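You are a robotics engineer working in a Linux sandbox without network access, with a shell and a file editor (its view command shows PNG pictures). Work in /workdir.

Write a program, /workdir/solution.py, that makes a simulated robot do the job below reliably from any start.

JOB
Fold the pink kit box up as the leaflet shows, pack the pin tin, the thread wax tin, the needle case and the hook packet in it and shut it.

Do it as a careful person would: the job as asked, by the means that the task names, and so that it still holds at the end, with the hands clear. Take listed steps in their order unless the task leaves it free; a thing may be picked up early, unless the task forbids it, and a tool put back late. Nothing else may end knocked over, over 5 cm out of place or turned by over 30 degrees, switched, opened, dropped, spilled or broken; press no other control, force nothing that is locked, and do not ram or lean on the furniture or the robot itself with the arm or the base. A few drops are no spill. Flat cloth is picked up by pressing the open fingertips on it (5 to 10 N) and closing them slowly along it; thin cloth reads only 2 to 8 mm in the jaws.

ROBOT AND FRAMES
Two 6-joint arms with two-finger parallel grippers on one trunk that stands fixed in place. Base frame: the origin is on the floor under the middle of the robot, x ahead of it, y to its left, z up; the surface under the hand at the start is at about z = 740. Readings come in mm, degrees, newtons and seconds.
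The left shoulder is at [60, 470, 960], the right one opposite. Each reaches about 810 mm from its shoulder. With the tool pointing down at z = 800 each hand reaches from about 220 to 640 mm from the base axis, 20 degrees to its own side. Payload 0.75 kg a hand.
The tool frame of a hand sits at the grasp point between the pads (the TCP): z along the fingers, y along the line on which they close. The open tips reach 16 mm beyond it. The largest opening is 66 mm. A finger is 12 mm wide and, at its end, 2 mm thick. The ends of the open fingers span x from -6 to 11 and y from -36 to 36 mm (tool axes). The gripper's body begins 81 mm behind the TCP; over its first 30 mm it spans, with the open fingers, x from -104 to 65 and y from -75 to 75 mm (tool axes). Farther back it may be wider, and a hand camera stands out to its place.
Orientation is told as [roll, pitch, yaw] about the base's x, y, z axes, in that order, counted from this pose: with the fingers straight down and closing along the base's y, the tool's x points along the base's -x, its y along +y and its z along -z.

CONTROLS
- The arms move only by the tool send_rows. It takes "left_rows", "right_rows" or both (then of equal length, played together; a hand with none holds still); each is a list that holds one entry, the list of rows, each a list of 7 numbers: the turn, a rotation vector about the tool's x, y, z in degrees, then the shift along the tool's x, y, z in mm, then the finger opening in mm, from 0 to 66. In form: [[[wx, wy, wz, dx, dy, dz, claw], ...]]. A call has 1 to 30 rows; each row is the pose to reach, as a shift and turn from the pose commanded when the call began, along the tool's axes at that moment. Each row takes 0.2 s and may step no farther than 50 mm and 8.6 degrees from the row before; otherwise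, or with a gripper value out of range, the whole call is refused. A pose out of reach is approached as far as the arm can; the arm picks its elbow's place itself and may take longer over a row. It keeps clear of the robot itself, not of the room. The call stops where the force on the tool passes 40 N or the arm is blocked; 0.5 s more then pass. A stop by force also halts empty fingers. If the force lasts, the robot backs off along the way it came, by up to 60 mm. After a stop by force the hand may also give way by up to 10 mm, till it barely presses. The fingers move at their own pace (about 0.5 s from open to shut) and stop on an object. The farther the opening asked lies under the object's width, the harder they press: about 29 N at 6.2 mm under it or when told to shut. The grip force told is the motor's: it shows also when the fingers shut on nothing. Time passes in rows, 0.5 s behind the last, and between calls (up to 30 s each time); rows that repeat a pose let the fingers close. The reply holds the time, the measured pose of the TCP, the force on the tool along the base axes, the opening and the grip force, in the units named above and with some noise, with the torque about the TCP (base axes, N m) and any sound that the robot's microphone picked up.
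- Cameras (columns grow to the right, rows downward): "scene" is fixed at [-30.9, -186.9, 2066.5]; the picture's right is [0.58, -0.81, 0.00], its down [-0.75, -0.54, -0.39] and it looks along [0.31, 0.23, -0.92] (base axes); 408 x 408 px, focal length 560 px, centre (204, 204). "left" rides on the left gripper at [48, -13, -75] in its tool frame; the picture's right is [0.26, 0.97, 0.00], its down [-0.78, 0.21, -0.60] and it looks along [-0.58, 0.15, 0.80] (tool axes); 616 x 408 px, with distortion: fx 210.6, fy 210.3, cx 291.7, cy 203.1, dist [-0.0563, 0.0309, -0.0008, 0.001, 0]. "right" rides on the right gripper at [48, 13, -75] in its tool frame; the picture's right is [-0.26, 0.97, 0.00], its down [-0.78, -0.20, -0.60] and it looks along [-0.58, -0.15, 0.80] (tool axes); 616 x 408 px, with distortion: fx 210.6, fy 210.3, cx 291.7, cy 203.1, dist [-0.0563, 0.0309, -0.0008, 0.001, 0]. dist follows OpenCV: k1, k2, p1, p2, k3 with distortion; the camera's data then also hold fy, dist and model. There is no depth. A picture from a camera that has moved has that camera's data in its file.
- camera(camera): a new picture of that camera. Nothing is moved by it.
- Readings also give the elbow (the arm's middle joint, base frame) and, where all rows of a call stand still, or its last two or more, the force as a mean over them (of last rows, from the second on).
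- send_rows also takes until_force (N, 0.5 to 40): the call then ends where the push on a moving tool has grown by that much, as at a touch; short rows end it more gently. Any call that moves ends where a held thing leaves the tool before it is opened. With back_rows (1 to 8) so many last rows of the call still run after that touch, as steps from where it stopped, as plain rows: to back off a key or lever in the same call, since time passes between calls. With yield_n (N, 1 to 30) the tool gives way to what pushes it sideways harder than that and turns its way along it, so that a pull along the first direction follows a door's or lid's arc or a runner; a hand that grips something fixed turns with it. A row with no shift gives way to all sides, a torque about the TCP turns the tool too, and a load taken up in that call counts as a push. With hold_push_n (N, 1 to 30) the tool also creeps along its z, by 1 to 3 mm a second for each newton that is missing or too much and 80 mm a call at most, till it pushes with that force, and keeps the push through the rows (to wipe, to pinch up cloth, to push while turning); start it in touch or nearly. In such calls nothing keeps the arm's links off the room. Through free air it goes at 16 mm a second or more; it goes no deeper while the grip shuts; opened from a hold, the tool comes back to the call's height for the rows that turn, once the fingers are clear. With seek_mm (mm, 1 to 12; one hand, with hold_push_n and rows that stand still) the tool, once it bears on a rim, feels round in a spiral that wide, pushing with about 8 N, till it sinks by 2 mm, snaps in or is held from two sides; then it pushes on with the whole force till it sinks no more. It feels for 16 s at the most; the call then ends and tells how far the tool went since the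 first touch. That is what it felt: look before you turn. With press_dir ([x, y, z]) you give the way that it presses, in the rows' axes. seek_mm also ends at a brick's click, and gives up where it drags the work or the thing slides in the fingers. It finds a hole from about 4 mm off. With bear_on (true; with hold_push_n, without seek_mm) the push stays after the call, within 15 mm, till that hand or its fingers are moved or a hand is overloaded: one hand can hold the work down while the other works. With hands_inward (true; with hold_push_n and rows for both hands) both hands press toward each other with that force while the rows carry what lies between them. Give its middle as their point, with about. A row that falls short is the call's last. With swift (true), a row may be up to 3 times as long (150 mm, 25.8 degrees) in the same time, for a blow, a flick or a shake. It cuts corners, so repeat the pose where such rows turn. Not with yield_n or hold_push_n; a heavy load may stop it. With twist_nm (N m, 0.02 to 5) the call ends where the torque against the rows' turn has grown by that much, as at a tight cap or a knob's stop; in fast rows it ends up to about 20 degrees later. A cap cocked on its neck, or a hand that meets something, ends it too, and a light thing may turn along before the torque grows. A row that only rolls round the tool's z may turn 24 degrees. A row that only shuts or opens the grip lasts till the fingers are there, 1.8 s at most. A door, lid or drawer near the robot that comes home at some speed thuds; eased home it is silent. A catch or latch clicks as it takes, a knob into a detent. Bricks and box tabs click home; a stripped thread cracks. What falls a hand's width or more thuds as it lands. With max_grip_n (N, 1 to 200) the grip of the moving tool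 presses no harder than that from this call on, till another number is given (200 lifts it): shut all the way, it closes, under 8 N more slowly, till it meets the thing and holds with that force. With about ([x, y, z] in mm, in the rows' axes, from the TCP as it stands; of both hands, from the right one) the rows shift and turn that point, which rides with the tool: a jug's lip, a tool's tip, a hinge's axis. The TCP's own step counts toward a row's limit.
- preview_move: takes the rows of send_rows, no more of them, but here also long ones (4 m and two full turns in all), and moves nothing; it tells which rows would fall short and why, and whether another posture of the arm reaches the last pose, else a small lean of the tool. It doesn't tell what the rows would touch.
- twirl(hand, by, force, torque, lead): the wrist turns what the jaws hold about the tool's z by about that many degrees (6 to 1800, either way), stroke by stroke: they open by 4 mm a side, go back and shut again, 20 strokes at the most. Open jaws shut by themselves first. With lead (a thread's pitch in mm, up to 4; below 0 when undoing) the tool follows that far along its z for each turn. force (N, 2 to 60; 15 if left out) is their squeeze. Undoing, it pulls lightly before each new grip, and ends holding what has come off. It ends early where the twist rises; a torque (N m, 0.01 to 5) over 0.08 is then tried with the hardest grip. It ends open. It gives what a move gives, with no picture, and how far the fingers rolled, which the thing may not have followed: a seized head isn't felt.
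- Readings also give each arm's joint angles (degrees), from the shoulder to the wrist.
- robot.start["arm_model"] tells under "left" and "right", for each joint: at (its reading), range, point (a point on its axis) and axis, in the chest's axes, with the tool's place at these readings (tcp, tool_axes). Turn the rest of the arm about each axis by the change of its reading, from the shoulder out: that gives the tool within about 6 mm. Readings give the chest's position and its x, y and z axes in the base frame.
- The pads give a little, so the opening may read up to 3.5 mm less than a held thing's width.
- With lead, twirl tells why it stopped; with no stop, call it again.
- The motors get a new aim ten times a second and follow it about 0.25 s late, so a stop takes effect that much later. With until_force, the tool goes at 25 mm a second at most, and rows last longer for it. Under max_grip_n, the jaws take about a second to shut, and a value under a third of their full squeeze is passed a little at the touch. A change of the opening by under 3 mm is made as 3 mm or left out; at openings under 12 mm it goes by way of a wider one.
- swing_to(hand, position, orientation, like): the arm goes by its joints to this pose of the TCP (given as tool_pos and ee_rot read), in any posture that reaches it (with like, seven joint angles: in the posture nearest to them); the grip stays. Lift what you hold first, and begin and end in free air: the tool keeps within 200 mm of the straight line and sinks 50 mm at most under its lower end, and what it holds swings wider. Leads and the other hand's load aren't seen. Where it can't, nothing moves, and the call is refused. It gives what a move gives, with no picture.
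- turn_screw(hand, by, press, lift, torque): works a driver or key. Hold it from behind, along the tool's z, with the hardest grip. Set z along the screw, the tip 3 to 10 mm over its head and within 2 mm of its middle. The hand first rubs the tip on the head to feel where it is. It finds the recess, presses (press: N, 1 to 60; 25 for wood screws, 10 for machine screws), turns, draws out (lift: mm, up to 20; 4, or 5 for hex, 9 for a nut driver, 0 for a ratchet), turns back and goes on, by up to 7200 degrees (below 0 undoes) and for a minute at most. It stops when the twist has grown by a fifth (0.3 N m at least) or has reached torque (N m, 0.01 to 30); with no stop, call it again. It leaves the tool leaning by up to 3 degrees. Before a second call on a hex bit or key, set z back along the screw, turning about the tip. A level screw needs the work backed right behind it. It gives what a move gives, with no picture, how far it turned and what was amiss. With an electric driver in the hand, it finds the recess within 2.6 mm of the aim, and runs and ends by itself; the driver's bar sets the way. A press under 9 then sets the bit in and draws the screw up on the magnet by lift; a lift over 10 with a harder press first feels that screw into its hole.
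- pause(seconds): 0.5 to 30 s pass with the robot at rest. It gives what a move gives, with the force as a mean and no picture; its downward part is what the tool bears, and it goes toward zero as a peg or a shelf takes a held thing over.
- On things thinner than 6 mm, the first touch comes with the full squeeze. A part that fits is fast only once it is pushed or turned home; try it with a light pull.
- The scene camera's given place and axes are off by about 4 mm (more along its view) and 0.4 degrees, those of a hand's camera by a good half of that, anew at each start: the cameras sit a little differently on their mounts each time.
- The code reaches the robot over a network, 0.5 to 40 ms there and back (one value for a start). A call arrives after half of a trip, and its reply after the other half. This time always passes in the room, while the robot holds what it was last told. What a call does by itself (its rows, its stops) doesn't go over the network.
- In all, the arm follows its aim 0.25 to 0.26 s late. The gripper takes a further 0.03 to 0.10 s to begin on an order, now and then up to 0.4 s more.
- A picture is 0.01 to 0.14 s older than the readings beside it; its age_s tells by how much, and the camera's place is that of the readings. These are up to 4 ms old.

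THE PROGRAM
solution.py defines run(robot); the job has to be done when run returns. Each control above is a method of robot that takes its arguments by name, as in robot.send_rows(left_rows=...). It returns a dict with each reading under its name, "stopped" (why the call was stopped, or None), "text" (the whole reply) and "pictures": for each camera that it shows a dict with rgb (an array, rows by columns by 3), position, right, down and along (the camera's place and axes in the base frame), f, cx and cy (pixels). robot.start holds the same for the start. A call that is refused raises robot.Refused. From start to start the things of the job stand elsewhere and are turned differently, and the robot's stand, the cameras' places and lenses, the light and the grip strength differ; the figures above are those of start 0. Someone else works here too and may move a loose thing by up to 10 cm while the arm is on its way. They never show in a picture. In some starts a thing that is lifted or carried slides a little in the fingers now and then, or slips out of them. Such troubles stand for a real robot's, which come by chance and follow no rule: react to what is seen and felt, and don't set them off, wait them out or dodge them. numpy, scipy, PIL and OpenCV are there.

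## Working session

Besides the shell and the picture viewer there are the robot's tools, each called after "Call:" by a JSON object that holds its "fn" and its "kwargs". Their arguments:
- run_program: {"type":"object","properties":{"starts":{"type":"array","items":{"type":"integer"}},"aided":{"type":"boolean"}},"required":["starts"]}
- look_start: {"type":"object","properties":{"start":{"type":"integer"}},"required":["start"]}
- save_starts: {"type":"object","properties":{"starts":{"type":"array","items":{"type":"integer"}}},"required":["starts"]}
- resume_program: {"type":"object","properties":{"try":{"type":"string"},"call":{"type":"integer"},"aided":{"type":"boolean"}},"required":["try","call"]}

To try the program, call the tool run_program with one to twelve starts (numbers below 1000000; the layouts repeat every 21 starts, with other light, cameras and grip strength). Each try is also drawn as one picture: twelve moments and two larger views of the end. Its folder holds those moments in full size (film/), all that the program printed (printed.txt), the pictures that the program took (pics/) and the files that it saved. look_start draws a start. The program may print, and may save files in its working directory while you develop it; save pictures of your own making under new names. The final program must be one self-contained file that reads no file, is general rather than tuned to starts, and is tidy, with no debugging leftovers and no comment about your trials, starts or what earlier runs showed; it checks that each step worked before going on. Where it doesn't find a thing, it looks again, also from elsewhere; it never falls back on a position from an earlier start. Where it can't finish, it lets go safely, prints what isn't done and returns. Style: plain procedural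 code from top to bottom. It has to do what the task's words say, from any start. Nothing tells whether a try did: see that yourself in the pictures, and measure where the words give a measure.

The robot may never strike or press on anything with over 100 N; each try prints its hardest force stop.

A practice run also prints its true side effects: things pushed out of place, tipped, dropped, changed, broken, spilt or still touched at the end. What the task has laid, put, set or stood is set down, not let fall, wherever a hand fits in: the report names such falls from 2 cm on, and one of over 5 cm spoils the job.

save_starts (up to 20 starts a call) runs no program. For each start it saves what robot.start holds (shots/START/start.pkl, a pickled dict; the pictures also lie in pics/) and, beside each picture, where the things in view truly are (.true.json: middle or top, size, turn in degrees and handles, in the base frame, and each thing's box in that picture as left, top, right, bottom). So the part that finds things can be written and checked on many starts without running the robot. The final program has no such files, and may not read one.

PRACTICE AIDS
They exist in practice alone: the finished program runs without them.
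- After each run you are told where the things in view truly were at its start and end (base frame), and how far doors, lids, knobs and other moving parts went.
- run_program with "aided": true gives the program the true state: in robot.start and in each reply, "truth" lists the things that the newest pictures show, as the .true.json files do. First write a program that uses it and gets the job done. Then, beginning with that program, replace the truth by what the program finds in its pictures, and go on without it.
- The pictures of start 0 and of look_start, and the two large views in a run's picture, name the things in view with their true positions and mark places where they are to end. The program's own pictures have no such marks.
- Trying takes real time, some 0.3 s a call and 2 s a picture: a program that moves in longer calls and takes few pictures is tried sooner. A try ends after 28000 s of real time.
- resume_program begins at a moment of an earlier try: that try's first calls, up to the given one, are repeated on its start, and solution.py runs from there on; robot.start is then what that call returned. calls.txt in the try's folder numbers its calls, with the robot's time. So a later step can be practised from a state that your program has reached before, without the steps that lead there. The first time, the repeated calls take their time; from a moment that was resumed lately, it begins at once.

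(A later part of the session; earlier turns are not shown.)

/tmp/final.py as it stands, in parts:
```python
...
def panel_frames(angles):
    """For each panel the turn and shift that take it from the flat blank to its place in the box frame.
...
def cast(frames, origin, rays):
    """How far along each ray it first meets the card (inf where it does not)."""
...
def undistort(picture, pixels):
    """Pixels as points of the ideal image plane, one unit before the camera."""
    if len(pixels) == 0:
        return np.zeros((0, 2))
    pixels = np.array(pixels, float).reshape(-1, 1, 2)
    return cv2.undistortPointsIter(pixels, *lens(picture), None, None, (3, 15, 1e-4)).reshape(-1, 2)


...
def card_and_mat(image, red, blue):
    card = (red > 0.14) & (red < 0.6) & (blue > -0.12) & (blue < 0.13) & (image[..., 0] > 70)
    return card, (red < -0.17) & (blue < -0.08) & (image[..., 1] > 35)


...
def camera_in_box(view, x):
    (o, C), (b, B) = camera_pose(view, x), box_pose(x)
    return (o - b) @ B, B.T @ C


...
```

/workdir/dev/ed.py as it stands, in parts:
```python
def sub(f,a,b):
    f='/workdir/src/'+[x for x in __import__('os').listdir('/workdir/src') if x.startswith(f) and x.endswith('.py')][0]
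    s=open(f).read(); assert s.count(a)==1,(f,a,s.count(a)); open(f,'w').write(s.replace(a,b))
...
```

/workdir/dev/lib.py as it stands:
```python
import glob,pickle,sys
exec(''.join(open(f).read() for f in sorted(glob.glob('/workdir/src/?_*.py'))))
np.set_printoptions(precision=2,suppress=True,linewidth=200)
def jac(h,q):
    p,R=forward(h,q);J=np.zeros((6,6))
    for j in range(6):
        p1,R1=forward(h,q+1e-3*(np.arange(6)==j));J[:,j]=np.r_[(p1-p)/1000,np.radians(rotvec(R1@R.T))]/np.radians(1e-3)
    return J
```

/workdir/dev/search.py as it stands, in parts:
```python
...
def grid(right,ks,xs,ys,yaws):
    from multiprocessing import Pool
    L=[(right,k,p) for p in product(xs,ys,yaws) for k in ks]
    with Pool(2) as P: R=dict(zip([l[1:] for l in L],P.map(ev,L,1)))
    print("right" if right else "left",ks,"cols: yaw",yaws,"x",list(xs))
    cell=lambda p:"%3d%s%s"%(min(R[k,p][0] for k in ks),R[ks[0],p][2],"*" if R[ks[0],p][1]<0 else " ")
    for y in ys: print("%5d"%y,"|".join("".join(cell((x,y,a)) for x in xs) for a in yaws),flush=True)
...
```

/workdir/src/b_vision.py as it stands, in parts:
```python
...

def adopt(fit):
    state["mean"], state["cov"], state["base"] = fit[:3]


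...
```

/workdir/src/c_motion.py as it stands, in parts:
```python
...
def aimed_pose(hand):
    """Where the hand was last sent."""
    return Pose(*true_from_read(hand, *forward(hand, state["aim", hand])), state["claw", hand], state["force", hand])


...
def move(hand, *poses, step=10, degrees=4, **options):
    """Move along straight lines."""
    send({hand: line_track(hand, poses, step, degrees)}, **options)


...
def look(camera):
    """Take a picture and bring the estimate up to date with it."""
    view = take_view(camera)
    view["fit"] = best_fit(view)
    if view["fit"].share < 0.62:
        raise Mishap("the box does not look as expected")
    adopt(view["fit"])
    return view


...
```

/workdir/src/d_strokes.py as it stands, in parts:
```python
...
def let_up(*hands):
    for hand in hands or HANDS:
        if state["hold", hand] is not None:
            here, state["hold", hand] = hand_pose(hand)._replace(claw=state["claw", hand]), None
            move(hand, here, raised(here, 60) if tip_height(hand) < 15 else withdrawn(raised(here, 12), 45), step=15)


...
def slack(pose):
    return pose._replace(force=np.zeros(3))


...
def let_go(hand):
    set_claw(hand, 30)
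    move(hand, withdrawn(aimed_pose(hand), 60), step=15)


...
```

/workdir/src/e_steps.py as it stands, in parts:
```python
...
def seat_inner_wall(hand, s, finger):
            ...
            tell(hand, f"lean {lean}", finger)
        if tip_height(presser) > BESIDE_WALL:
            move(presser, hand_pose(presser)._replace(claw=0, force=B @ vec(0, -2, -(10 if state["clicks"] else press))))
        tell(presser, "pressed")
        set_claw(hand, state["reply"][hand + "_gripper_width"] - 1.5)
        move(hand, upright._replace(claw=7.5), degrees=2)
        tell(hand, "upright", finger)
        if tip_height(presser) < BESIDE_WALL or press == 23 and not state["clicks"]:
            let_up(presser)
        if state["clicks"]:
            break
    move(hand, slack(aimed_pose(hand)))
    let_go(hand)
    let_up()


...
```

```bash
cd /workdir && cat src/h_run.py src/g_close.py src/f_pack.py
```

```text
# ---------------------------------------------------------------- finding things again

def views_around():
    """Views of the table: from the scene camera, then from the hands at one place after another."""
    park()
    for camera in ("scene", *HANDS):
        yield take_view(camera)
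    for x, y in ((330, 230), (340, 70), (450, 330), (450, 150)):
        for hand in HANDS:
            travel(hand, Pose(vec(x, y * SIDE[hand], 930), leaning(0, 0, 0), 66))
            yield take_view(hand)
            park(hand)


def seek(*names):
    missing = list(names)
    for view in views_around():
        missing = [name for name in missing if not find_things(view, name)]
        if not missing:
            return
    raise Trouble(f"the {missing[0]} is nowhere to be seen")


def seek_box(yaws):
    if not any(find_box(view, yaws) for view in views_around()):
        raise Trouble("the box is nowhere to be seen")
    box_was_touched()


def get_bearings(start):
    """Find the box and the notions, and learn the arms' errors by looking at the blank from several postures."""
    known = {hand: fit_fingers(hand, start["pictures"][hand], state["claw", hand]) for hand in HANDS}
    for hand in HANDS:
        swing(hand, parked(hand))
    seek_box(range(0, 360, 6))
    for hand in HANDS:
        for x, y, z, spin, lean, toward in VIEWPOINTS:
            s, away = SIDE[hand], (box_pose()[0] + 60 * box_pose()[1][:, 1] - shoulder(hand)) * [1, 1, 0]
            over = shoulder(hand) * [1, 1, 0] + unit(away) * min(np.linalg.norm(away), 505)
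            try:
                travel(hand, Pose(over + vec(x, s * y, TABLE + z), leaning(s * spin, lean, s * toward), 66))
                view = look(hand)
                known[hand] = known[hand] or fit_fingers(hand, view["picture"], 66)
            except Mishap:
                say("MISHAP in bearings")
                seek_box(range(0, 360, 6))
        park(hand)
    say("fingers", known)
    seek(*THINGS)


VIEWPOINTS = ((0, 0, 160, 0, 10, 180), (0, -40, 110, -70, 30, -90), (40, 0, 100, -120, 12, 180),
              (-20, -40, 110, 30, 35, -40), (0, 20, 80, -60, 0, 0))


def free_hands():
    """Let go of whatever is pressed or pinched, and take both hands out of the way."""
    let_up()
    for hand in HANDS:
        here = hand_pose(hand)
        if here.p[2] < TABLE + 110:
            move(hand, here._replace(claw=state["claw", hand]))
            set_claw(hand, min(66, here.claw + 20))
            move(hand, withdrawn(aimed_pose(hand), 45), step=15)
    park()


def recover(worked):
    """After a mishap, find out anew where the box and the notions are, and how the creases that were worked stand."""
    free_hands()
    for name in worked:
        expect(name, angle(name), 15)
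    seek_box(box_place()[2] + np.arange(-40, 41, 4))
    find_things(take_view("scene"), *(name for name in THINGS if name not in state["packed"]))
    missing = [name for name in NOTIONS if name not in {*state["things"], *state["packed"]}]
    if missing:
        seek(*missing)


# ---------------------------------------------------------------- the job
# Each step has a usual place (x, y, yaw) of the box where both hands have room for it:
# one for a blank that lay with its lid to the left, and one for the right.

PLACES = {
    "near side": ((425, -125, 10), (432, -65, 172)),
    "far side": ((352, -155, -16), (380, -115, 170)),
    "ears": ((378, -205, 2), (352, -15, 186)),
    "front": ((388, -119, -26), (390, -36, 168)),
    "lock": ((388, -119, -26), (397, 45, 203)),
    "back": ((358, -92, -37), (368, 30, 205)),
    "wings": ((300, -20, -90), (300, -20, -90)),
    "lid": ((370, 35, -120), (370, 35, -120))}
Step = namedtuple("Step", "what place plan action done worked after", defaults=[(), ()])
ATTEMPTS = 5


def move_box(goal):
    """Bring the box as far toward a goal as there is room; by a wall if one stands already."""
    grips = wall_grips() if state["clicks"] else [grip for s in (-1, 1) if angle(("side", s)) > 60 for grip in side_grips(s)]
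    way = way_to(goal)
    let_up()
    for share in (1, 0.5, 0.3):
        near = way[round(share * (len(way) - 1))]
        plan = plan_slide(grips, near) if grips else plan_drag(near)
        if room_of(plan) > 3:
            break
    (slide_box if grips else drag_blank)(chosen(plan), near)


def roomy_place(step):
    """A step's usual place, or else one near it where the hands have more room; that room comes first."""
    here = box_place()

    def rated(goal):
        state["mean"][PLACE] = goal = clear_of_things(goal)
        room = min(room_of(step.plan()), 3 * room_for_card(goal))
        state["mean"][PLACE] = here
        return room, goal

    found = rated(step.place or here)
    for reach in (1, 2, 1, 3):
        if found[0] < 8:
            shifts = reach * np.vstack([np.eye(3), -np.eye(3)]) * [15, 18, 7]
            found = max([found] + [rated(found[1] + shift) for shift in shifts], key=lambda entry: entry[0])
            say("search", found)
    return found


def make_room(step):
    """Move the box to where the hands have room for a step, and plan that."""
    room, goal = roomy_place(step)
    for _ in range(5):
        plan = step.plan() if box_is_at(goal) else None
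        if room_of(plan) > min(5, room - 3):
            return chosen(plan)
        move_box(goal)
    return chosen(step.plan())


def job_steps(right):
    near, label = 1 if right else -1, {-1: "left", 1: "right"}
    front, places = ["front", "rim", "inner"], {name: pair[right] for name, pair in PLACES.items()}

    def fold(what, place, name, plan, action, least, *after):
        return Step(what, places[place], lambda: plan(name), lambda found: action(name, found), lambda: angle(name) > least,
                    [name], after)

    def stow(name):
        return Step(f"pack the {name}", places["lid"], lambda: plan_packing(name), lambda _: pack(name),
                    lambda: is_packed(name))

    ears = [fold(f"fold the {label[s]} {ear} in", "ears", (ear, s), plan_ear, fold_ear, 0.52 * EAR_BENDS[ear])
            for ear, s in (("front ear", -near), ("front ear", near), ("back ear", near), ("back ear", -near))]
    top = Step("bend the wall top over", places["front"], plan_top_bend, bend_top,
               lambda: roll_now() > 45 and angle("front") + roll_now() > 84, front)
    lock = Step("click the inner wall down", places["lock"], plan_lock, lock_front,
                lambda: state["clicks"] and roll_now() > 160, front + [("side", -1), ("side", 1)], [top])
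    back = Step("fold the back wall up", places["back"], lambda: plan_tipping(front_grips(), TIPPED), raise_back,
                lambda: tray_tilt() > 27 and angle("lid") < 20, ["back", "lid"], ears[2:])
    firm = Step("press the inner wall home", None, plan_firming, firm_front, lambda: "front" in state["pressed"])
    return [
        fold(f"fold the {label[near]} side up", "near side", ("side", near), plan_side, fold_side, 70),
        fold(f"fold the {label[-near]} side up", "far side", ("side", -near), plan_side, fold_side, 70),
        *ears,
        Step("raise the front wall", places["front"], plan_front_lift, lift_front, lambda: angle("front") > 25, front),
        top,
        lock,
        firm,
        back,
        fold("fold the lid's flap in", "back", "flap", plan_lid_fold, fold_on_lid, 62, back),
        *(fold(f"fold the lid's {label[s]} wing in", "wings", ("wing", s), plan_lid_fold, fold_on_lid, 88, back) for s in (-1, 1)),
        Step("set the tray down", None, lambda: plan_tipping(wall_grips(), 0), lower_tray, lambda: state["base"] == "floor", ["back"]),
        firm._replace(place=places["lid"]),
        *map(stow, NOTIONS),
        Step("shut the lid", places["lid"], plan_swing, shut_lid, lambda: "lid" in state["pressed"] and lid_swing() > AJAR,
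             ["back", "lid", "flap"])]


def carry_out(step):
    """Try a step until it is seen to be done; a step that it builds on is mended first."""
    reason, state["failed"] = "it does not hold", []
    for attempt in range(ATTEMPTS):
        say("=====", step.what, attempt); checkpoint(step.what, attempt)
        try:
            if attempt:
                state["failed"].append(state["chosen"])
                recover(step.worked)
            if not step.done():
                for earlier in step.after:
                    if not earlier.done():
                        carry_out(earlier)
                step.action(make_room(step))
            if step.done():
                return
        except Mishap as mishap:
            reason = mishap
            say("MISHAP", mishap); peek("scene")
    raise Trouble(reason)


def run(robot):
    begin(robot)
    left_to_do = ["the whole job"]
    try:
        get_bearings(robot.start)
        steps = job_steps(lid_to_the_right())
        for k, step in enumerate(steps):
            left_to_do = [later.what for later in steps[k:]]
            carry_out(step)
        print("The box is folded, packed and shut.")
    except (Trouble, Mishap, robot.Refused) as trouble:
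        print(f"Stopped: {trouble}. Not done: {'; '.join(left_to_do)}.")
    for _ in range(ATTEMPTS):
        with suppress(Mishap, robot.Refused):
            return free_hands()
    print("The hands could not be cleared.")


# ---------------------------------------------------------------- shutting the lid

LID_HINGE, TUCKING, TUCKED, AJAR = 119.7, 148.0, 168.0, 172.0
LEVER = 48.0, 15.0


def lid_swing():
    return angle("back") + angle("lid")


def lid_shape(total):
    """Crease angles as the lid swings over: the back wall goes first, then the lid's own crease."""
    back = max(angle("back"), min(total - angle("lid"), np.interp(total - angle("lid"), [55, 100], [55, 90])))
    return creases({"back": back, "lid": total - back})


def swinging(s, skew, spin, total, gap=0, out=0):
    """Shut fingers come in from side s and lie behind the lid."""
    point, F = panel_point(lid_shape(total), "lid", (s * (66 + out), LID_HINGE + 100))
    R = rot_z(skew) @ turn([0, s * np.interp(total, [60, 160], [75, 40]), 0]) @ leaning(spin, 0, 0)
    edges = (finger_edges(0, 0) - TIP) @ R.T @ F
    sunk = edges[s * edges[:, 0] < 26, 2].max() + CARD / 2 + gap
    return Pose(point - F[:, 2] * sunk - R @ TIP, R, 0, F[:, 2] * 2 * (gap == 0))


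def planted(x, flip, lean):
    """Both fingertips stand on the double wall, the hand leaning out to the front."""
    R = turn([lean, 0, 0]) @ tool_axes(-UP, vec(flip, 0, 0))
    corner = min((vec(side, 0, 16) for side in (-2, 7.5)), key=lambda point: R[2] @ point)
    return Pose(vec(x, -67 + state["inset"], 51) - R @ corner, R, 34)


def plan_swing():
    totals = np.maximum(lid_swing(), (0, 0, 70, 100, 130, 180))
    options = [(abs(skew) / 10, (s, skew, spin), [swinging(s, skew, spin, total, 8, 50 * (k == 0)) for k, total in enumerate(totals)])
               for s, skew, spin in product((-1, 1), range(-30, 31, 15), range(0, 360, 90))]
    stands = [(abs(x) / 8, (x, flip), [planted(x, flip, lean)._replace(force=-12 * UP) for lean in LEVER])
              for x in range(-30, 31, 15) for flip in (-1, 1)]
    plans = []
    for hand in HANDS:
        works = rate(hand, options, [(card_tree([lid_shape(total)]), FREE) for total in totals], 8)
        for work, stand in product(works, rate(other(hand), stands, [(card_tree([lid_shape(TUCKING)]), FREE)] * 2, 10)):
            room = min(work.room, stand.room, 0.7 * gap_between(work.balls, stand.balls))
            plans.append(work._replace(worth=room - work.room + work.worth - stand.room + stand.worth, room=room, hold=stand.choice))
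    return best(plans)


def expect_lid(back, lid, flap):
    for name, value, spread in (("back", back, 4), ("lid", lid, 8), ("flap", flap, 8)):
        expect(name, value, spread)
    box_was_touched()


def shut_lid(plan):
    """One hand swings the lid over. The other holds the box down, and its sloping fingers steer the flap in."""
    hand, holder, start = plan.hand, other(plan.hand), min(lid_swing(), AJAR)

    def sweep(first, last, push=None):
        """Tells by how much the lid stays above the end of the sweep."""
        poses = [swinging(*plan.choice, total) for total in np.linspace(first, last, 2 + int((last - first) / 5))]
        stroke(hand, *(pose._replace(force=-push * UP) if push else pose for pose in poses), step=8)
        tell(hand, f"to {last}")
        return height_over_aim(hand)

    park()
    if start < TUCKED:
        land_on_wall(holder, planted(*plan.hold, LEVER[0]), -12 * UP)
    travel(hand, from_box(swinging(*plan.choice, start, 8, 50)))
    stroke(hand, swinging(*plan.choice, start, 8))
    if start < TUCKED:
        sweep(start, max(start, TUCKING)); peek(holder)
        stroke(holder, planted(*plan.hold, LEVER[1])._replace(force=-12 * UP), degrees=3); peek(holder)
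        sweep(TUCKING, AJAR - 2, 4); peek(holder)
        away = planted(*plan.hold, 35)
        stroke(holder, away._replace(force=-3 * UP), withdrawn(away, 50))
        state["hold", holder] = None
    if sweep(AJAR - 2, AJAR, 4) < 7 and (sweep(AJAR, 180, 5) < 0 or sweep(180, 180, 10) < 2):
        dwell(5)
        stroke(hand, swinging(*plan.choice, 180, 25), step=4)
        state["pressed"].add("lid")
        expect_lid(88, 92, 87)
    else:
        stroke(hand, *(swinging(*plan.choice, total, 8) for total in (160, 150, 140)), swinging(*plan.choice, 140, 8, 50))
        state["inset"] += 2.5
        expect_lid(82, 60, 70)
    park()
    look("scene")


# ---------------------------------------------------------------- packing
# Each notion's spot in the box leaves room for the fingers, the wings and the flap.

SPOTS = {"pin tin": (-31, -24, 90), "thread wax tin": (33, -27, 90), "needle case": (-37, 27, 0), "hook packet": (47, 25, 0)}
GENTLE_GRIP, GRIP_HEIGHT, OVER_WALLS = 12.0, 5.0, 66.0


def gripping(foot, spin, lean, claw):
    """The hand around a thing that stands at a point, closing across a heading and leaning along it."""
    R = leaning(spin, lean, spin)
    return tip_at(foot + UP * GRIP_HEIGHT + 6 * R[:, 2] * [1, 1, 0], R, 0, claw)


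def picking(name, turned, lean):
    foot, yaw = state["things"][name]
    return gripping(foot, yaw + turned, lean, min(66, THINGS[name].width + 24))


def setting(name, turned, lean):
    x, y, yaw = SPOTS[name]
    return gripping(vec(x, y, CARD), yaw + turned, lean, THINGS[name].width)


def plan_packing(name):
    turns = range(0, 360, 180 if THINGS[name].length > THINGS[name].width else 30)
    options = [(abs(lean) / 3, (turned, flip, lean), [to_box(picking(name, turned, lean)), setting(name, flip, lean)])
               for turned, flip, lean in product(turns, (0, 180), (0, -15, 15, -30, 30))]
    around = card_tree([creases()], [name, BOARD])
    return best(plan for hand in HANDS for plan in rate(hand, options, [(around, around), (around, FREE)], 1))


def holds_thing(hand, name):
    return abs(state["reply"][hand + "_gripper_width"] + 1 - THINGS[name].width) < 6


def pick_up(name):
    """Go over a notion until it is seen to be right under the hand, and lift it."""
    for _ in range(4):
        plan, foot = chosen(plan_packing(name)), state["things"][name][0]
        hand, (turned, _, lean), spin = plan.hand, plan.choice, state["things"][name][1] + plan.choice[0]
        park(other(hand))
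        travel(hand, raised(picking(name, turned, lean), 60))
        if not find_things(look(hand), name):
            del state["things"][name]
            raise Mishap(f"the {name} is not where it was expected")
        if np.linalg.norm(state["things"][name][0] - foot) < 20:
            break
    turned += 180 * round((spin - turned - state["things"][name][1]) / 180)
    pose = picking(name, turned, lean)
    glide(hand, raised(pose, 40), raised(pose, 24))
    tell(hand, "above")
    move(hand, pose, step=8)
    tell(hand, "down"); peek(hand)
    set_claw(hand, 0, GENTLE_GRIP)
    tell(hand, "shut")
    if holds_thing(hand, name):
        del state["things"][name]
        state["fallen"].add(name)
        move(hand, raised(aimed_pose(hand), OVER_WALLS))
    if not holds_thing(hand, name):
        raise Mishap(f"the {name} is not in the fingers")
    return plan, pose._replace(claw=0)


def seen_in_hand(view, hand, name, lean):
    """By how much a held thing sits off the fingertips, along them."""
    p, R = hand_pose(hand)[:2]
    spin = np.degrees(np.arctan2(-R[0, 1], R[1, 1]))
    usual = p - gripping(np.zeros(3), spin, lean, 0).p
    score, foot, _ = match_thing(view, name, usual, (30, 30), spin + np.arange(-6, 7, 3), 1)
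    say("in hand", score, (foot - usual) @ rot_z(spin))
    return (foot - usual) @ rot_z(spin)[:, 0] * (score > 1)


def set_down(hand, pose, name):
    glide(hand, raised(pose, 50), raised(pose, 26))
    move(hand, raised(pose, 4), pose._replace(force=-3 * UP), step=6)
    tell(hand, "down")
    move(hand, pose)
    if holds_thing(hand, name):
        state["fallen"].discard(name)
    set_claw(hand, min(66, THINGS[name].width + 8))
    move(hand, raised(aimed_pose(hand), 80))


def pack(name):
    plan, origin = pick_up(name)
    hand, (_, flip, lean) = plan.hand, plan.choice
    pose = setting(name, flip, lean)._replace(claw=0)
    try:
        travel(hand, from_box(raised(pose, OVER_WALLS + 8)))
        view = look(hand)
    except Mishap:
        if holds_thing(hand, name):
            travel(hand, raised(origin, OVER_WALLS))
            set_down(hand, origin, name)
        raise
    if not holds_thing(hand, name):
        raise Mishap(f"the {name} has slipped out")
    shift = rot_z(SPOTS[name][2] + flip)[:, 0] * seen_in_hand(view, hand, name, lean)
    set_down(hand, from_box(pose._replace(p=pose.p - shift)), name)
    box_was_touched()
    find_things(look(hand), name)


def is_packed(name):
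    """Whether a notion lies in the box, out of the way of the wings and the flap; from then on it goes with the box."""
    if name in state["things"] and name not in state["fallen"]:
        (foot, yaw), (b, B) = state["things"][name], box_pose()
        corners = (footprint(name, yaw) + (foot - b)[:2]) @ B[:2, :2]
        say("packed?", name, corners.min(0), corners.max(0))
        if (abs(corners - [0, 3]) < [87, 62]).all():
            del state["things"][name]
            state["packed"].add(name)
    return name in state["packed"]
```

```bash
cd /workdir && tail -40 solution.py; cat dev/ed.py; cat src/dbg.py | head -80; ls runs | tail -20
```

```text
import cv2, numpy as np
def run(robot):
    def shot(tag, r):
        t = {t["name"]: t for t in r["truth"]}
        b = t.get("pink kit box", {})
        print(tag, b.get("centre"), b.get("tilt"), r["left_tool_pos"], r["left_contact_force"], r["right_gripper_width"], r["right_grip_force"], [t.get("pink kit box " + n, {}).get("now") for n in ("wall top", "inner wall")], r["stopped"])
    shot("0", robot.pause(seconds=0.5))
    for k in range(6):
        shot("b", robot.send_rows(left_rows=[[[0, 0, 0, 0, 0, -10, 0]]]))
    shot("c", robot.send_rows(right_rows=[[[0, 0, 0, 0, 0, 0, 30]] * 3]))
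    shot("d", robot.send_rows(right_rows=[[[0, 0, 0, 0, 0, -15 * k, 30] for k in (1, 2, 3, 4)]]))
    shot("b", robot.send_rows(left_rows=[[[0, 0, 0, 0, 0, -30, 0]]]))
def sub(f,a,b):
    f='/workdir/src/'+[x for x in __import__('os').listdir('/workdir/src') if x.startswith(f) and x.endswith('.py')][0]
    s=open(f).read(); assert s.count(a)==1,(f,a,s.count(a)); open(f,'w').write(s.replace(a,b))
def redef(f,name,new):
    """replace a top-level def"""
    import re
    f='/workdir/src/'+[x for x in __import__('os').listdir('/workdir/src') if x.startswith(f) and x.endswith('.py')][0]
    s=open(f).read(); a=s.index('def %s('%name) if s.startswith('def %s('%name) else s.index('\ndef %s('%name)+1
    m=re.search(r'\n\n\n(?=\S)',s[a:]); b=a+m.start() if m else len(s.rstrip('\n'))
    open(f,'w').write(s[:a]+new.strip('\n')+s[b:] if new.strip() else s[:a]+s[b:].lstrip('\n'))

import pickle, time, copy, warnings
warnings.simplefilter("ignore")
np.set_printoptions(precision=1, suppress=True, linewidth=200)
OUT = open("dbg.txt", "w")
def say(*a): print(" ".join(" ".join(map(str, a)).split()).replace("[ ", "[").replace(" ]", "]"), file=OUT, flush=True)
CALLS = [0]
TRACE = []; SEEN = {}; WATCH = []
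TRUTH = {}
QUIET = []
TN = {"floor": "", "front": " front wall", "rim": " wall top", "inner": " inner wall", "back": " back wall", "lid": " lid", "flap": " lid flap"}
for s_, n_ in ((-1, " left"), (1, " right")):
    TN.update({("side", s_): n_ + " side", ("front ear", s_): n_ + " front ear", ("back ear", s_): n_ + " back ear", ("wing", s_): n_ + " lid wing"})
def short(n): return n if isinstance(n, str) else n[0][0] + n[0].split()[-1][0:2] + "-+"[n[1] > 0]
class Spy:
    def __init__(s, r): s.r = r; s.start = r.start; s.Refused = r.Refused; s.note(r.start)
    def note(s, r):
        if r.get("truth"):
            TRUTH.clear(); TRUTH.update({t["name"]: t for t in r["truth"]})
    def __getattr__(s, n):
        def f(**k):
            CALLS[0] += 1
            r = getattr(s.r, n)(**k); s.note(r)
            extra = [l for l in r["text"].split("\n") if not l.startswith(("time_s", "left_", "right_", "chest", "left joints", "right joints", "taken", "stops so far"))]
            for t in r.get("truth") or []:
                if "now" in t:
                    old = SEEN.get(t["name"], t["now"]); SEEN[t["name"]] = t["now"]
                    if abs(t["now"] - old) > 6 and any("pink kit box" + TN[q] == t["name"] for q in WATCH): say(f"KNOCK [{CALLS[0]}] {t['name'][13:]} {old} -> {t['now']}")
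            if CALLS[0] in TRACE: state["reply"] = r; [tell(h, "trace " + n) for h in HANDS[:1]]
            if extra: say("  [%d]" % CALLS[0], " | ".join(extra))
            return r
        return f
def truth_line():
    b = TRUTH.get("pink kit box")
    return (f"({b['centre'][0]:.0f},{b['centre'][1]:.0f},{b['centre'][2]-740:.0f},{b['yaw']:.0f}" + (f",t{b['tilt']}) " if b['tilt'] else ") ") if b else "") + " ".join(f"{short(n)}={TRUTH['pink kit box' + TN[n]]['now']:.0f}" for n in NAMES[1:] if n not in QUIET and "pink kit box" + TN[n] in TRUTH and abs(TRUTH['pink kit box' + TN[n]]['now']) > .5)
def est_line():
    return f"{state['mean'][SLOT['box']][[0,1,5]]} " + " ".join(f"{short(n)}={angle(n):.0f}" for n in NAMES[1:] if n not in QUIET and abs(angle(n)) > .5)
def tip_now(h, finger):
    p, R, w, _ = hand_pose(h); b, B = box_pose()
    return np.r_[((p + R @ fingertip(finger, w) - b) @ B)[:2], (finger_edges(finger, w) @ R[2]).min() + p[2] - 740]
def tell(hand, tag="", finger=0):
    p, R = hand_pose(hand)[:2]; b, B = box_pose(); r = state["reply"]
    say(f"[{CALLS[0]}] {tag} {hand[0]} tip{tip_now(hand, finger)} err{(p-aimed_pose(hand)[0])@B} F{np.linalg.norm(r[hand+'_contact_force']):.0f} w{r[hand+'_gripper_width']} g{r[hand+'_grip_force']} {truth_line()}")
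def cheat():
    state["mean"][SLOT["creases"][1:]] = [TRUTH["pink kit box" + TN[n]]["now"] if "pink kit box" + TN[n] in TRUTH else angle(n) for n in NAMES[1:]]
def plan_line(p):
    np.set_printoptions(precision=1, suppress=True, linewidth=200, legacy="1.25")
    h='' if p.hold is None else ' hold '+str(p.hold) if not isinstance(p.hold, Pose) else ' hold %s l%.0f'%((p.hold.p+p.hold.R@TIP)[:2].round().astype(int),np.degrees(np.arccos(-p.hold.R[2,2])))
    c = p.choice
    if isinstance(c, Pose): c = '%s l%.0f'%((c.p+c.R@TIP)[:2].round().astype(int),np.degrees(np.arccos(-c.R[2,2])))
    elif isinstance(c[0], Edge): c = (c[0].spot, *c[1:])
    return 'PLAN %.0f/%.0f %s %s%s'%(p.worth,p.room,p.hand[0],c,h)
def project(view, X):
    o, C = camera_pose(view); Y = (np.atleast_2d(X) - o) @ C
    uv = cv2.projectPoints(Y, np.zeros(3), np.zeros(3), *lens(view["picture"]))[0].reshape(-1, 2)
    uv[(Y[:, 2] < 5) | (abs(Y[:, :2] / Y[:, 2:]).max(1) > 2.2)] = -99
    return uv
def overlay(view, name):
    im = view["picture"]["rgb"][..., ::-1].copy(); b, B = box_pose(); o, C = camera_in_box(view, state["mean"])
    pts = np.vstack([model_edges(panel_frames(state["mean"][SLOT["creases"]]), o, C, view["picture"]["f"], c)[1][::1 + c] for c in (0, 1)])
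    if len(pts):
        for u, v in project(view, pts @ B.T + b):
            if 0 <= u < im.shape[1] - 1 and 0 <= v < im.shape[0] - 1: im[int(round(v)), int(round(u))] = (0, 255, 255)
    cv2.putText(im, name, (4, 14), 0, .5, (255, 255, 0))
    cv2.imwrite(f"o_{CALLS[0]:03d}_{view['camera']}.png", im)
def peek(camera, tag=""):
    pic = state["robot"].camera(camera=camera)["pictures"][camera]
    im = pic["rgb"][..., ::-1].copy(); cv2.putText(im, f"{CALLS[0]} {tag}", (4, 14), 0, .5, (255, 255, 0))
    cv2.imwrite(f"o_{CALLS[0]:03d}_{camera}.png", im)
_look = look
LASTVIEW = [None]
_take_view = take_view
def take_view(camera): LASTVIEW[0] = _take_view(camera); return LASTVIEW[0]
CHEAT = [False]
def look(camera, *a, **k):
    pre = {k: copy.deepcopy(state[k]) for k in ("mean", "cov", "base", "things", ("mount", "left"), ("mount", "right"))}
    try: v = _look(camera, *a, **k)
    except Mishap: overlay(LASTVIEW[0], "LOST"); raise
    finally:
        w = LASTVIEW[0]; pic = dict(w["picture"]); pic["rgb"] = cv2.imencode(".png", pic["rgb"])[1]
098_start65
098_start69
098_start77
098_start88
098_start94
099_start2110
099_start2111
099_start2112
099_start2113
099_start2114
099_start2115
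099_start2116
099_start2117
099_start2118
099_start2119
099_start2120
099_start2123
100_start2116
101_start2116
102_start2116
```

```bash
cd /workdir && cat src/a_head.py
```

```text
"""Fold the pink kit box, pack the four notions in it and shut it."""
import re
from collections import namedtuple
from contextlib import suppress
from itertools import product

import cv2
import numpy as np
from scipy.ndimage import map_coordinates
from scipy.spatial import cKDTree
from scipy.spatial.distance import cdist
from scipy.spatial.transform import Rotation

TABLE = 740.0
HANDS = ("left", "right")
UP = np.array([0.0, 0.0, 1.0])
PLATFORM_EDGE, PLATFORM_TOP = 183.0, 835.0
LEAFLET_FOOT, LEAFLET_FACE, LEAFLET_HALF = np.array([615.0, 0.0, TABLE]), np.array([-0.84, 0.0, 0.545]), 240.0
state = {}


class Trouble(Exception):
    """A step did not work and cannot be mended."""


class Mishap(Exception):
    """A stroke went wrong and may be tried again."""


# ---------------------------------------------------------------- geometry

def vec(*parts):
    return np.array(parts, float)


def unit(v):
    return np.asarray(v, float) / np.linalg.norm(v)


def turn(rotvec):
    """Rotation matrix of a rotation vector in degrees."""
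    return cv2.Rodrigues(np.radians(np.asarray(rotvec, float)))[0]


def rotvec(R):
    return Rotation.from_matrix(R).as_rotvec(degrees=True)


def rot_y(deg):
    c, s = np.cos(np.radians(deg)), np.sin(np.radians(deg))
    return np.array([[c, 0, s], [0, 1, 0], [-s, 0, c]])


def rot_z(deg):
    c, s = np.cos(np.radians(deg)), np.sin(np.radians(deg))
    return np.array([[c, -s, 0], [s, c, 0], [0, 0, 1]])


def wrap(deg):
    return (deg + 180) % 360 - 180


def tool_axes(along, closing):
    """Tool axes with the fingers along one direction, closing as near as may be along another."""
    z = unit(along)
    y = unit(closing - z * (z @ closing))
    return np.stack([np.cross(y, z), y, z], 1)


# ---------------------------------------------------------------- the arms

SIDE = {"left": 1, "right": -1}
UPPER_ARM, ELBOW_OFFSET, FOREARM, WRIST = 300.0, 59.55, 300.0, 199.7


def shoulder(hand):
    return vec(60, 470 * SIDE[hand], 960)


def forward(hand, q):
    """Pose of the TCP at the six joint angles q."""
    s = -SIDE[hand]
    upper = rot_z(s * q[0]) @ rot_y(q[1])
    fore = upper @ rot_y(q[2])
    R = fore @ rot_z(s * q[3]) @ rot_y(q[4]) @ rot_z(s * q[5])
    return shoulder(hand) + upper @ vec(ELBOW_OFFSET, 0, UPPER_ARM) + FOREARM * fore[:, 2] + WRIST * R[:, 2], R


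def inverse(hand, p, R):
    """Joint angles for a pose of the TCP; beyond reach, those of the stretched arm."""
    s = -SIDE[hand]
    w = p - WRIST * R[:, 2] - shoulder(hand)
    upper, offset = np.hypot(UPPER_ARM, ELBOW_OFFSET), np.arctan2(ELBOW_OFFSET, UPPER_ARM)
    bend = np.arccos(np.clip((w @ w - upper ** 2 - FOREARM ** 2) / (2 * upper * FOREARM), -1, 1))
    lift = np.arctan2(np.hypot(w[0], w[1]), w[2]) - np.arctan2(FOREARM * np.sin(bend), upper + FOREARM * np.cos(bend))
    waist, lift, elbow = np.degrees([np.arctan2(w[1], w[0]), lift - offset, bend + offset])
    M = (rot_z(waist) @ rot_y(lift + elbow)).T @ R
    roll, pitch, spin = np.degrees([np.arctan2(M[1, 2], M[0, 2]), np.arccos(np.clip(M[2, 2], -1, 1)),
                                    np.arctan2(M[2, 1], -M[2, 0])])
    return vec(s * waist, lift, elbow, s * roll, pitch, s * spin)


def joint_margin(hand, p, R):
    """Degrees by which a pose stays inside the joint ranges and away from the arm's singular postures."""
    q = inverse(hand, p, R)
    return min(68 - q[1], (q[2] - 42) / 2, 170 - q[2], 170 - abs(q[3]), q[4] - 10, 124 - q[4], 172 - abs(q[5]))


# ---------------------------------------------------------------- the hands

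TIP = vec(2.8, 0, 16)


def fingertip(finger, claw):
    """Middle of a fingertip's inner edge in the tool frame; finger is +1 or -1, or 0 for the point between them."""
    return TIP + vec(0, finger * claw / 2, 0)


def finger_edges(finger, claw):
    """Points along the four long edges of a finger, or of both."""
    tip = np.array([(-2, 0, 16), (7.5, 0, 16), (-2, 2.3, 16), (7.5, 2.3, 16)])
    root = np.array([(-23, 3, -44), (27, 3, -44), (-20, 27, -44), (22, 27, -44)])
    points = (tip + (root - tip) * np.linspace(0, 1, 61)[:, None, None]).reshape(-1, 3) + vec(0, claw / 2, 0)
    return np.vstack([points * [1, s, 1] for s in ([finger] if finger else [-1, 1])])


FINGER_BALLS = np.array([(2.8, 1.5, 12, 5), (2.8, 4, 0, 9), (8, 8, -15, 11), (-4, 8, -15, 11), (14, 14, -38, 16),
                         (-12, 14, -38, 16), (8, 15, -60, 18), (-8, 15, -60, 18)])
BODY_BALLS = np.array([(x, y, -82, 20) for x in (-10, 10) for y in (-62, -35, 0, 35, 62)] + [
    (-12, 0, -113, 33), (-55, 0, -120, 16), (-80, 0, -115, 30), (-100, 0, -112, 31), (50, 13, -79, 18),
    (50, -13, -79, 18), (0, 0, -150, 38), (0, 0, -195, 40)])
FINGERS = 2 * len(FINGER_BALLS)


def hand_balls(hand, p, R, claw):
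    """Centres and radii of balls that cover the fingers (they come first), the gripper and the forearm."""
    finger = FINGER_BALLS + [0, claw / 2, 0, 0]
    balls = np.vstack([finger, finger * [1, -1, 1, 1], BODY_BALLS])
    q = inverse(hand, p, R)
    forearm = rot_z(-SIDE[hand] * q[0]) @ rot_y(q[1] + q[2])[:, 2]
    return (np.vstack([balls[:, :3] @ R.T + p, p - WRIST * R[:, 2] - np.outer([50, 100, 150, 200], forearm)]),
            np.r_[balls[:, 3], 32, 32, 35, 35])


def gap_between(a, b):
    return (cdist(a[0], b[0]) - a[1][:, None] - b[1]).min()


# ---------------------------------------------------------------- the blank

CARD = 2.8


def both_halves(half):
    return half + [(-x, y) for x, y in half[::-1]]


def blank_panels():
    """Each panel's parent, a point of its crease, its direction from the crease and its outline, lying flat.

    The box frame has its origin under the middle of the floor and its y toward the lid."""
    panels = {
        "floor": (None, None, None, both_halves([(96.4, -71.6), (96.4, 71.6)])),
        "front": ("floor", (0, -71.6), (0, -1), both_halves([(96.4, -119.7), (96.4, -71.6)])),
        "rim": ("front", (0, -119.7), (0, -1), both_halves([(94.2, -126.4), (94.6, -119.7)])),
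        "inner": ("rim", (0, -126.4), (0, -1), both_halves(
            [(36, -170.9), (37.7, -173.7), (69.8, -173.7), (71.5, -170.9), (91.4, -170.9), (94.2, -126.4)])),
        "back": ("floor", (0, 71.6), (0, 1), both_halves([(96.4, 71.6), (96.4, 119.7)])),
        "lid": ("back", (0, 119.7), (0, 1), both_halves([(92, 119.7), (92, 252.7)])),
        "flap": ("lid", (0, 252.7), (0, 1), both_halves([(87.8, 252.7), (76.3, 292.2)]))}
    pairs = {
        "side": ("floor", (96.4, 0), (1, 0), [(96.4, -68.3), (144.4, -68.3), (144.4, 68.3), (96.4, 68.3)]),
        "front ear": ("side", (0, -68.3), (0, -1),
                      [(99.7, -126.6), (133, -126.6), (142.9, -106.7), (142.9, -68.3), (99.7, -68.3)]),
        "back ear": ("side", (0, 68.3), (0, 1),
                     [(99.7, 68.3), (142.9, 68.3), (142.9, 103.3), (133, 122.6), (99.7, 122.6)]),
        "wing": ("lid", (92, 0), (1, 0),
                 [(92, 124.3), (102, 127.5), (109.5, 132.7), (116, 140), (132.2, 171), (132.2, 229.6), (92, 245.8)])}
    for s in (-1, 1):
        for name, (parent, crease, way, outline) in pairs.items():
            panels[name, s] = ((parent, s) if parent in pairs else parent, (s * crease[0], crease[1]),
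                               (s * way[0], way[1]), [(s * x, y) for x, y in outline][::s])
    return panels


PANELS = blank_panels()
NAMES = list(PANELS)
INDEX = {name: i for i, name in enumerate(NAMES)}


def blank_samples():
    """A map of the flat blank (half millimetres), and points with tangents along every outline and slot."""
    layout = np.full((1000, 640), -1, np.int16)
    slots = [[(s * x, y) for x, y in [(35.2, -67), (35.2, -62.8), (71.5, -62.8), (71.5, -67)]][::s] for s in (-1, 1)]
    rows = []
    for i, outline in [(i, PANELS[name][3]) for i, name in enumerate(NAMES)] + [(-1, slot) for slot in slots]:
        outline = np.array(outline, float)
        cv2.fillPoly(layout, [np.round((outline + [160, 190]) * 32).astype(np.int32)], i, shift=4)
        for a, b in zip(outline, np.roll(outline, -1, 0)):
            n = max(1, int(np.linalg.norm(b - a) / 2))
            rows += [(max(i, 0), *(a + (b - a) * (k + 0.5) / n), 0, *unit(b - a), 0) for k in range(n)]
    rows = np.array(rows)
    return layout, rows[:, 0].astype(int), rows[:, 1:4], rows[:, 4:7]


def carried_by(name):
    return [] if name == "floor" else [name] + carried_by(PANELS[name][0])


LAYOUT, EDGE_PANEL, EDGE_POINT, EDGE_TANGENT = blank_samples()
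MOVED_BY = np.array([[crease in carried_by(name) for crease in NAMES] for name in NAMES], int)


def panel_frames(angles):
    """For each panel the turn and shift that take it from the flat blank to its place in the box frame.

    The panel that lies on the mat, the base, keeps its place."""
    R, t = np.zeros((len(NAMES), 3, 3)), np.zeros((len(NAMES), 3))
    R[0], t[0] = np.eye(3), UP * CARD / 2
    for i in range(1, len(NAMES)):
        parent, crease, way, _ = PANELS[NAMES[i]]
        j, fold, c = INDEX[parent], turn(vec(way[1], -way[0], 0) * angles[i]), vec(*crease, 0)
        R[i], t[i] = R[j] @ fold, t[j] + R[j] @ (c - fold @ c)
    base = INDEX[state["base"]]
    return R[base].T @ R, (t - t[base]) @ R[base] + t[0]


def panel_at(x, y):
    """Number of the panel at points of the flat blank, or -1."""
    return LAYOUT[np.clip((y + 190) * 2 + 0.5, 0, 999).astype(int), np.clip((x + 160) * 2 + 0.5, 0, 639).astype(int)]


CUT_EDGE = panel_at(*(EDGE_POINT + 1.5 * np.cross(EDGE_TANGENT, UP))[:, :2].T) < 0


def cast(frames, origin, rays):
    """How far along each ray it first meets the card (inf where it does not)."""
    depth = np.full(len(rays), np.inf)
    for i, (R, t) in enumerate(zip(*frames)):
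        o, d = (origin - t) @ R, rays @ R
        for face in (-CARD / 2, CARD / 2):
            k = (face - o[2]) / np.where(abs(d[:, 2]) < 1e-9, 1e-9, d[:, 2])
            hit = (panel_at(o[0] + k * d[:, 0], o[1] + k * d[:, 1]) == i) & (k > 0)
            depth = np.where(hit, np.minimum(depth, k), depth)
    return depth


def card_cloud(angles, without=()):
    """Points that cover the card, but for some panels, in the box frame."""
    x, y = (grid.ravel() for grid in np.meshgrid(np.arange(-144, 145, 6.0), np.arange(-170, 292, 6.0)))
    panel = np.r_[panel_at(x, y), EDGE_PANEL[::2]]
    keep = ~np.isin(panel, [-1] + [INDEX[name] for name in without])
    R, t = panel_frames(angles)
    return np.einsum("nij,nj->ni", R[panel[keep]], np.vstack([np.c_[x, y, 0 * x], EDGE_POINT[::2]])[keep]) + t[panel[keep]]


def panel_point(angles, name, spot):
    """Where a spot of the flat blank lies in the box frame, and the axes of its panel."""
    R, t = (part[INDEX[name]] for part in panel_frames(angles))
    return R @ vec(*spot, 0) + t, R
```

```bash
cd /workdir && sed -n 80,119p src/dbg.py; cat dev/mk.py; ls runs/099_start2116 | head -80; ls dev
```

```text
        w = LASTVIEW[0]; pic = dict(w["picture"]); pic["rgb"] = cv2.imencode(".png", pic["rgb"])[1]
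        pickle.dump((pre, camera, pic, w["read"], dict(TRUTH), STEP[0]), open(f"v_{CALLS[0]:03d}.pkl", "wb"))
    overlay(v, str(CALLS[0]))
    say(f"[{CALLS[0]}] look {camera} {v['fit'].share:.2f}/{len(v['edges'][0])} EST {est_line()}  TRUE {truth_line()}")
    if CHEAT[0]: cheat()
    return v
STEP = [0]
def checkpoint(name, attempt=0):
    tag = f"{STEP[0]:02d}" + (f"_{attempt}" if attempt else "") + "x" * (DEPTH[0] > 1) if " " in name else name
    pickle.dump(({k: tuple(v) if isinstance(v, Pose) else v for k, v in state.items() if k != "robot"}, CALLS[0]), open(f"cp_{tag}.pkl", "wb")); say(f"CP {tag} call {CALLS[0]} t={state['reply']['time_s']:.0f}")
def restore(robot, blob):
    import base64, zlib
    st, CALLS[0] = pickle.loads(zlib.decompress(base64.b64decode(blob))); state.clear(); state["base"] = "floor"; state["things"] = {}; state["clicks"] = 2; state.update({"failed": [], "chosen": None, "pressed": set(), "packed": set(), "fallen": set(), "inset": 0, ("strained", "left"): True, ("strained", "right"): True}); state.update(st); state["robot"] = Spy(robot)
    for h in HANDS: state["hold", h] = Pose(*state["hold", h]) if state.get(("hold", h)) else None
_carry_out = carry_out
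def carry_out(step):
    QUIET[:] = [n for n in NAMES if n not in step.worked and not (step.worked and PANELS[step.worked[0]][0] == n)] if "inner" not in step.worked else [n for n in NAMES if n[0] in ("back ear", "wing") or n in ("flap",)]
    if "home" in step.what: QUIET[:] = [n for n in NAMES if n not in ("rim", "inner", "front")]
    if "click" in step.what: QUIET[:] = [n for n in NAMES if n[0] == "wing" or n in ("flap",)]
    if "shut" in step.what: QUIET[:] = [n for n in NAMES if n[0] in ("front ear",)]
    DEPTH[0] += 1
    WATCH[:] = [n for n in NAMES[1:] if n not in step.worked and not (n[0] == "side" and "ear" in step.what) and not (n[0] in ("side", "front ear") and "click" in step.what) and not (n[0] == "wing" and "shut" in step.what) and not (n == "rim" and "home" in step.what) and not (n == "inner" and "home" in step.what)]
    try: _carry_out(step)
    finally: DEPTH[0] -= 1
    if DEPTH[0]: return
    QUIET[:] = []; say("DONE", step.what, "EST", est_line(), "TRUE", truth_line()); STEP[0] += 1
    if STEP[0] == LAST[0]: checkpoint("next step"); raise Trouble("dev stop")
LAST = [99]; DEPTH = [0]
_run = run
def run(robot):
    if BLOB is None: return _run(Spy(robot))
    restore(robot, BLOB); STEP[0] = FIRST
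    try:
        if "right" not in state: state["right"] = False
        if RECOVER: recover(job_steps(state["right"])[FIRST].worked)
        for step in job_steps(state["right"])[FIRST:]: carry_out(step)
    except (Trouble, Mishap) as e: say("STOP", e); print("STOP", e)
    free_hands(); peek("scene")
_job_steps = job_steps
def job_steps(right): state["right"] = right; return _job_steps(right)
"""usage: mk.py [run step [last]] [+extra.py] -> solution.py"""
import sys,glob,base64,zlib,pickle
a=[x for x in sys.argv[1:] if x[0]!='+']; extra=[x[1:] for x in sys.argv[1:] if x[0]=='+']
s=''.join(open(f).read() for f in sorted(glob.glob('src/?_*.py')))+open('src/dbg.py').read()
if len(a)>1:
    d=sorted(glob.glob(f'runs/{a[0]}*'))[-1]; tag,_,first=a[1].partition(':')
    st,n=pickle.load(open(f'{d}/cp_{tag}.pkl','rb'));st['reply']={k:v for k,v in st['reply'].items() if k not in('pictures','truth')}
    s+='RECOVER=%r\n'%('_' in tag);s+='BLOB=%r\nFIRST=%d\n'%(base64.b64encode(zlib.compress(pickle.dumps((st,n)))),int(first or tag[:2]));print('resume',d,'at call',n)
    if len(a)>2: s+='LAST[0]=%s\n'%a[2]
else: s+='BLOB=None\n'+('LAST[0]=%s\n'%a[0] if a else '')
open('solution.py','w').write(s+''.join(open(f).read() for f in extra)); compile(open('solution.py').read(),'s','exec')
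calls.txt
cp_00.pkl
cp_01.pkl
cp_02.pkl
cp_03.pkl
cp_04.pkl
cp_05.pkl
cp_06.pkl
cp_07.pkl
cp_08.pkl
cp_09.pkl
cp_09_1.pkl
dbg.txt
film
film.png
o_005_left.png
o_007_left.png
o_009_left.png
o_011_left.png
o_013_left.png
o_016_right.png
o_018_right.png
o_020_right.png
o_022_right.png
o_024_right.png
o_028_left.png
o_032_right.png
o_038_right.png
o_039_left.png
o_044_left.png
o_048_right.png
o_065_right.png
o_069_right.png
o_075_right.png
o_081_right.png
o_085_left.png
o_089_right.png
o_106_right.png
o_110_right.png
o_117_right.png
o_123_right.png
o_126_left.png
o_130_right.png
o_138_right.png
o_140_right.png
o_148_right.png
o_150_right.png
o_158_right.png
o_160_right.png
o_168_right.png
o_173_right.png
o_179_right.png
o_182_left.png
o_186_right.png
o_202_right.png
o_207_right.png
o_213_right.png
o_218_right.png
o_222_right.png
o_226_left.png
o_230_left.png
o_232_right.png
o_257_left.png
o_259_left.png
o_273_right.png
o_278_right.png
o_280_right.png
o_282_right.png
o_288_right.png
o_290_right.png
o_296_right.png
o_298_right.png
o_302_scene.png
pics
printed.txt
solution.py
v_005.pkl
v_007.pkl
v_009.pkl
v_011.pkl
base0.py
boards.pkl
cal0.py
cal1.py
common.py
e.py
e_closing_053.py
ed.py
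final.py
front.sh
kin.py
lib.py
load.py
lock.sh
mis.sh
mk.py
mock.py
old_close.py
plan1.py
prise.sh
rect.py
search.py
seg.sh
servo.py
shape.py
sheet.py
show.py
steps.sh
stiff.py
v0.py
views.py
x_front.py
x_prise.py
x_probe.py
x_reseat.py
x_tip.py
x_top.py
x_trace.py
```

```bash
cd /workdir && cat dev/load.py; cat dev/views.py | head -40
cat > /tmp/p1.py <<'EOF'
exec(open('/workdir/dev/ed.py').read())
sub('b_','''def adopt(fit):''','''def card_is_missing(view, x):
    """Whether the mat shows in much of the picture's area in which an estimate has card."""
    mat = card_and_mat(*view["colours"])[1]
    rows, cols = (grid.ravel() for grid in np.mgrid[:mat.shape[0]:10, :mat.shape[1]:10])
    o, C = camera_in_box(view, x)
    rays = np.c_[undistort(view["picture"], np.c_[cols, rows]), np.ones(len(rows))] @ C.T
    covered = np.isfinite(cast(panel_frames(x[SLOT["creases"]]), o, rays))
    return mat[rows, cols][covered].sum() > 10 + covered.sum() / 4


def adopt(fit):''')
sub('c_','''    if view["fit"].share < 0.62:
''','''    if view["fit"].share < 0.62 or card_is_missing(view, view["fit"].mean):
''')
sub('e_','''    move(hand, slack(aimed_pose(hand)))
    let_go(hand)
    let_up()
''','''    let_up(presser)
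    move(hand, slack(aimed_pose(hand)))
    let_go(hand)
''')
EOF
python3 /tmp/p1.py
```

```text
exec(open('/workdir/dev/lib.py').read())
import json
def say(*a): pass
TRUTH={}
def load(f):
    p=json.load(open(f[:-4]+'.json')); p['rgb']=cv2.imread(f)[...,::-1].copy(); return p
def load_cp(f):
    st,n=pickle.load(open(f,'rb')); state.clear(); state.update(st)
def view_of(f):
    p=load(f); cam=f.split('_')[-1][:-4]
    if cam=='scene': return make_view(cam,p,None)
    o,C=camera_given(p); mo,mC=state['mount',cam]; R=C@mC.T
    return make_view(cam,p,{cam+'_tool_pos':o-R@mo,cam+'_ee_rot':Rotation.from_matrix(R@np.diag([-1.,1,-1])).as_euler('xyz',degrees=True)})
def draw(v,tag=''):
    im=v['picture']['rgb'][...,::-1].copy(); b,B=box_pose(); o,C=camera_in_box(v,state['mean']); K,D=lens(v['picture'])
    for c,col in ((0,(0,255,255)),(1,(255,255,0))):
        pts=model_edges(panel_frames(creases()),o,C,v['picture']['f'],c)[1]
        if len(pts):
            for u,w in pixels_of(v,pts@B.T+b):
                if 0<=u<im.shape[1]-1 and 0<=w<im.shape[0]-1: im[int(round(w)),int(round(u))]=col
    for pts,col,r in ((v['flutes'],(255,0,0),1),(v['edges'][0],(0,0,255),0)):
        if len(pts):
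            for u,w in cv2.projectPoints(np.c_[pts,np.ones(len(pts))],np.zeros(3),np.zeros(3),K,D)[0].reshape(-1,2): cv2.circle(im,(int(round(u)),int(round(w))),r,col,-1)
    cv2.putText(im,tag,(4,14),0,.5,(255,255,0)); return np.pad(im,((0,0),(0,616-im.shape[1]),(0,0)))
def sheet(ims,c=3,s=.9):
    while len(ims)%c: ims.append(ims[0]*0)
    cv2.imwrite('/workdir/view/a.png',cv2.resize(np.vstack([np.hstack(ims[i:i+c]) for i in range(0,len(ims),c)]),None,fx=s,fy=s,interpolation=cv2.INTER_AREA))
"""offline access to the dumped looks"""
exec(open('/workdir/dev/load.py').read())
TN = {"floor": "", "front": " front wall", "rim": " wall top", "inner": " inner wall", "back": " back wall", "lid": " lid", "flap": " lid flap"}
for s_, n_ in ((-1, " left"), (1, " right")):
    TN.update({("side", s_): n_ + " side", ("front ear", s_): n_ + " front ear", ("back ear", s_): n_ + " back ear", ("wing", s_): n_ + " lid wing"})
def open_view(f):
    pre,cam,pic,read,T,step=pickle.load(open(f,'rb')); state.clear(); state.update(pre)
    pic['rgb']=cv2.imdecode(pic['rgb'],1)
    reply=None if cam=='scene' else {cam+'_tool_pos':read[0],cam+'_ee_rot':Rotation.from_matrix(read[1]@np.diag([-1.,1,-1])).as_euler('xyz',degrees=True)}
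    return make_view(cam,pic,reply),T,step
def true_creases(T): return {n:T['pink kit box'+TN[n]]['now'] for n in NAMES[1:] if 'pink kit box'+TN[n] in T}
def pmap(f,L):
    from multiprocessing import Pool
    with Pool(2) as P: return P.map(f,L)
```

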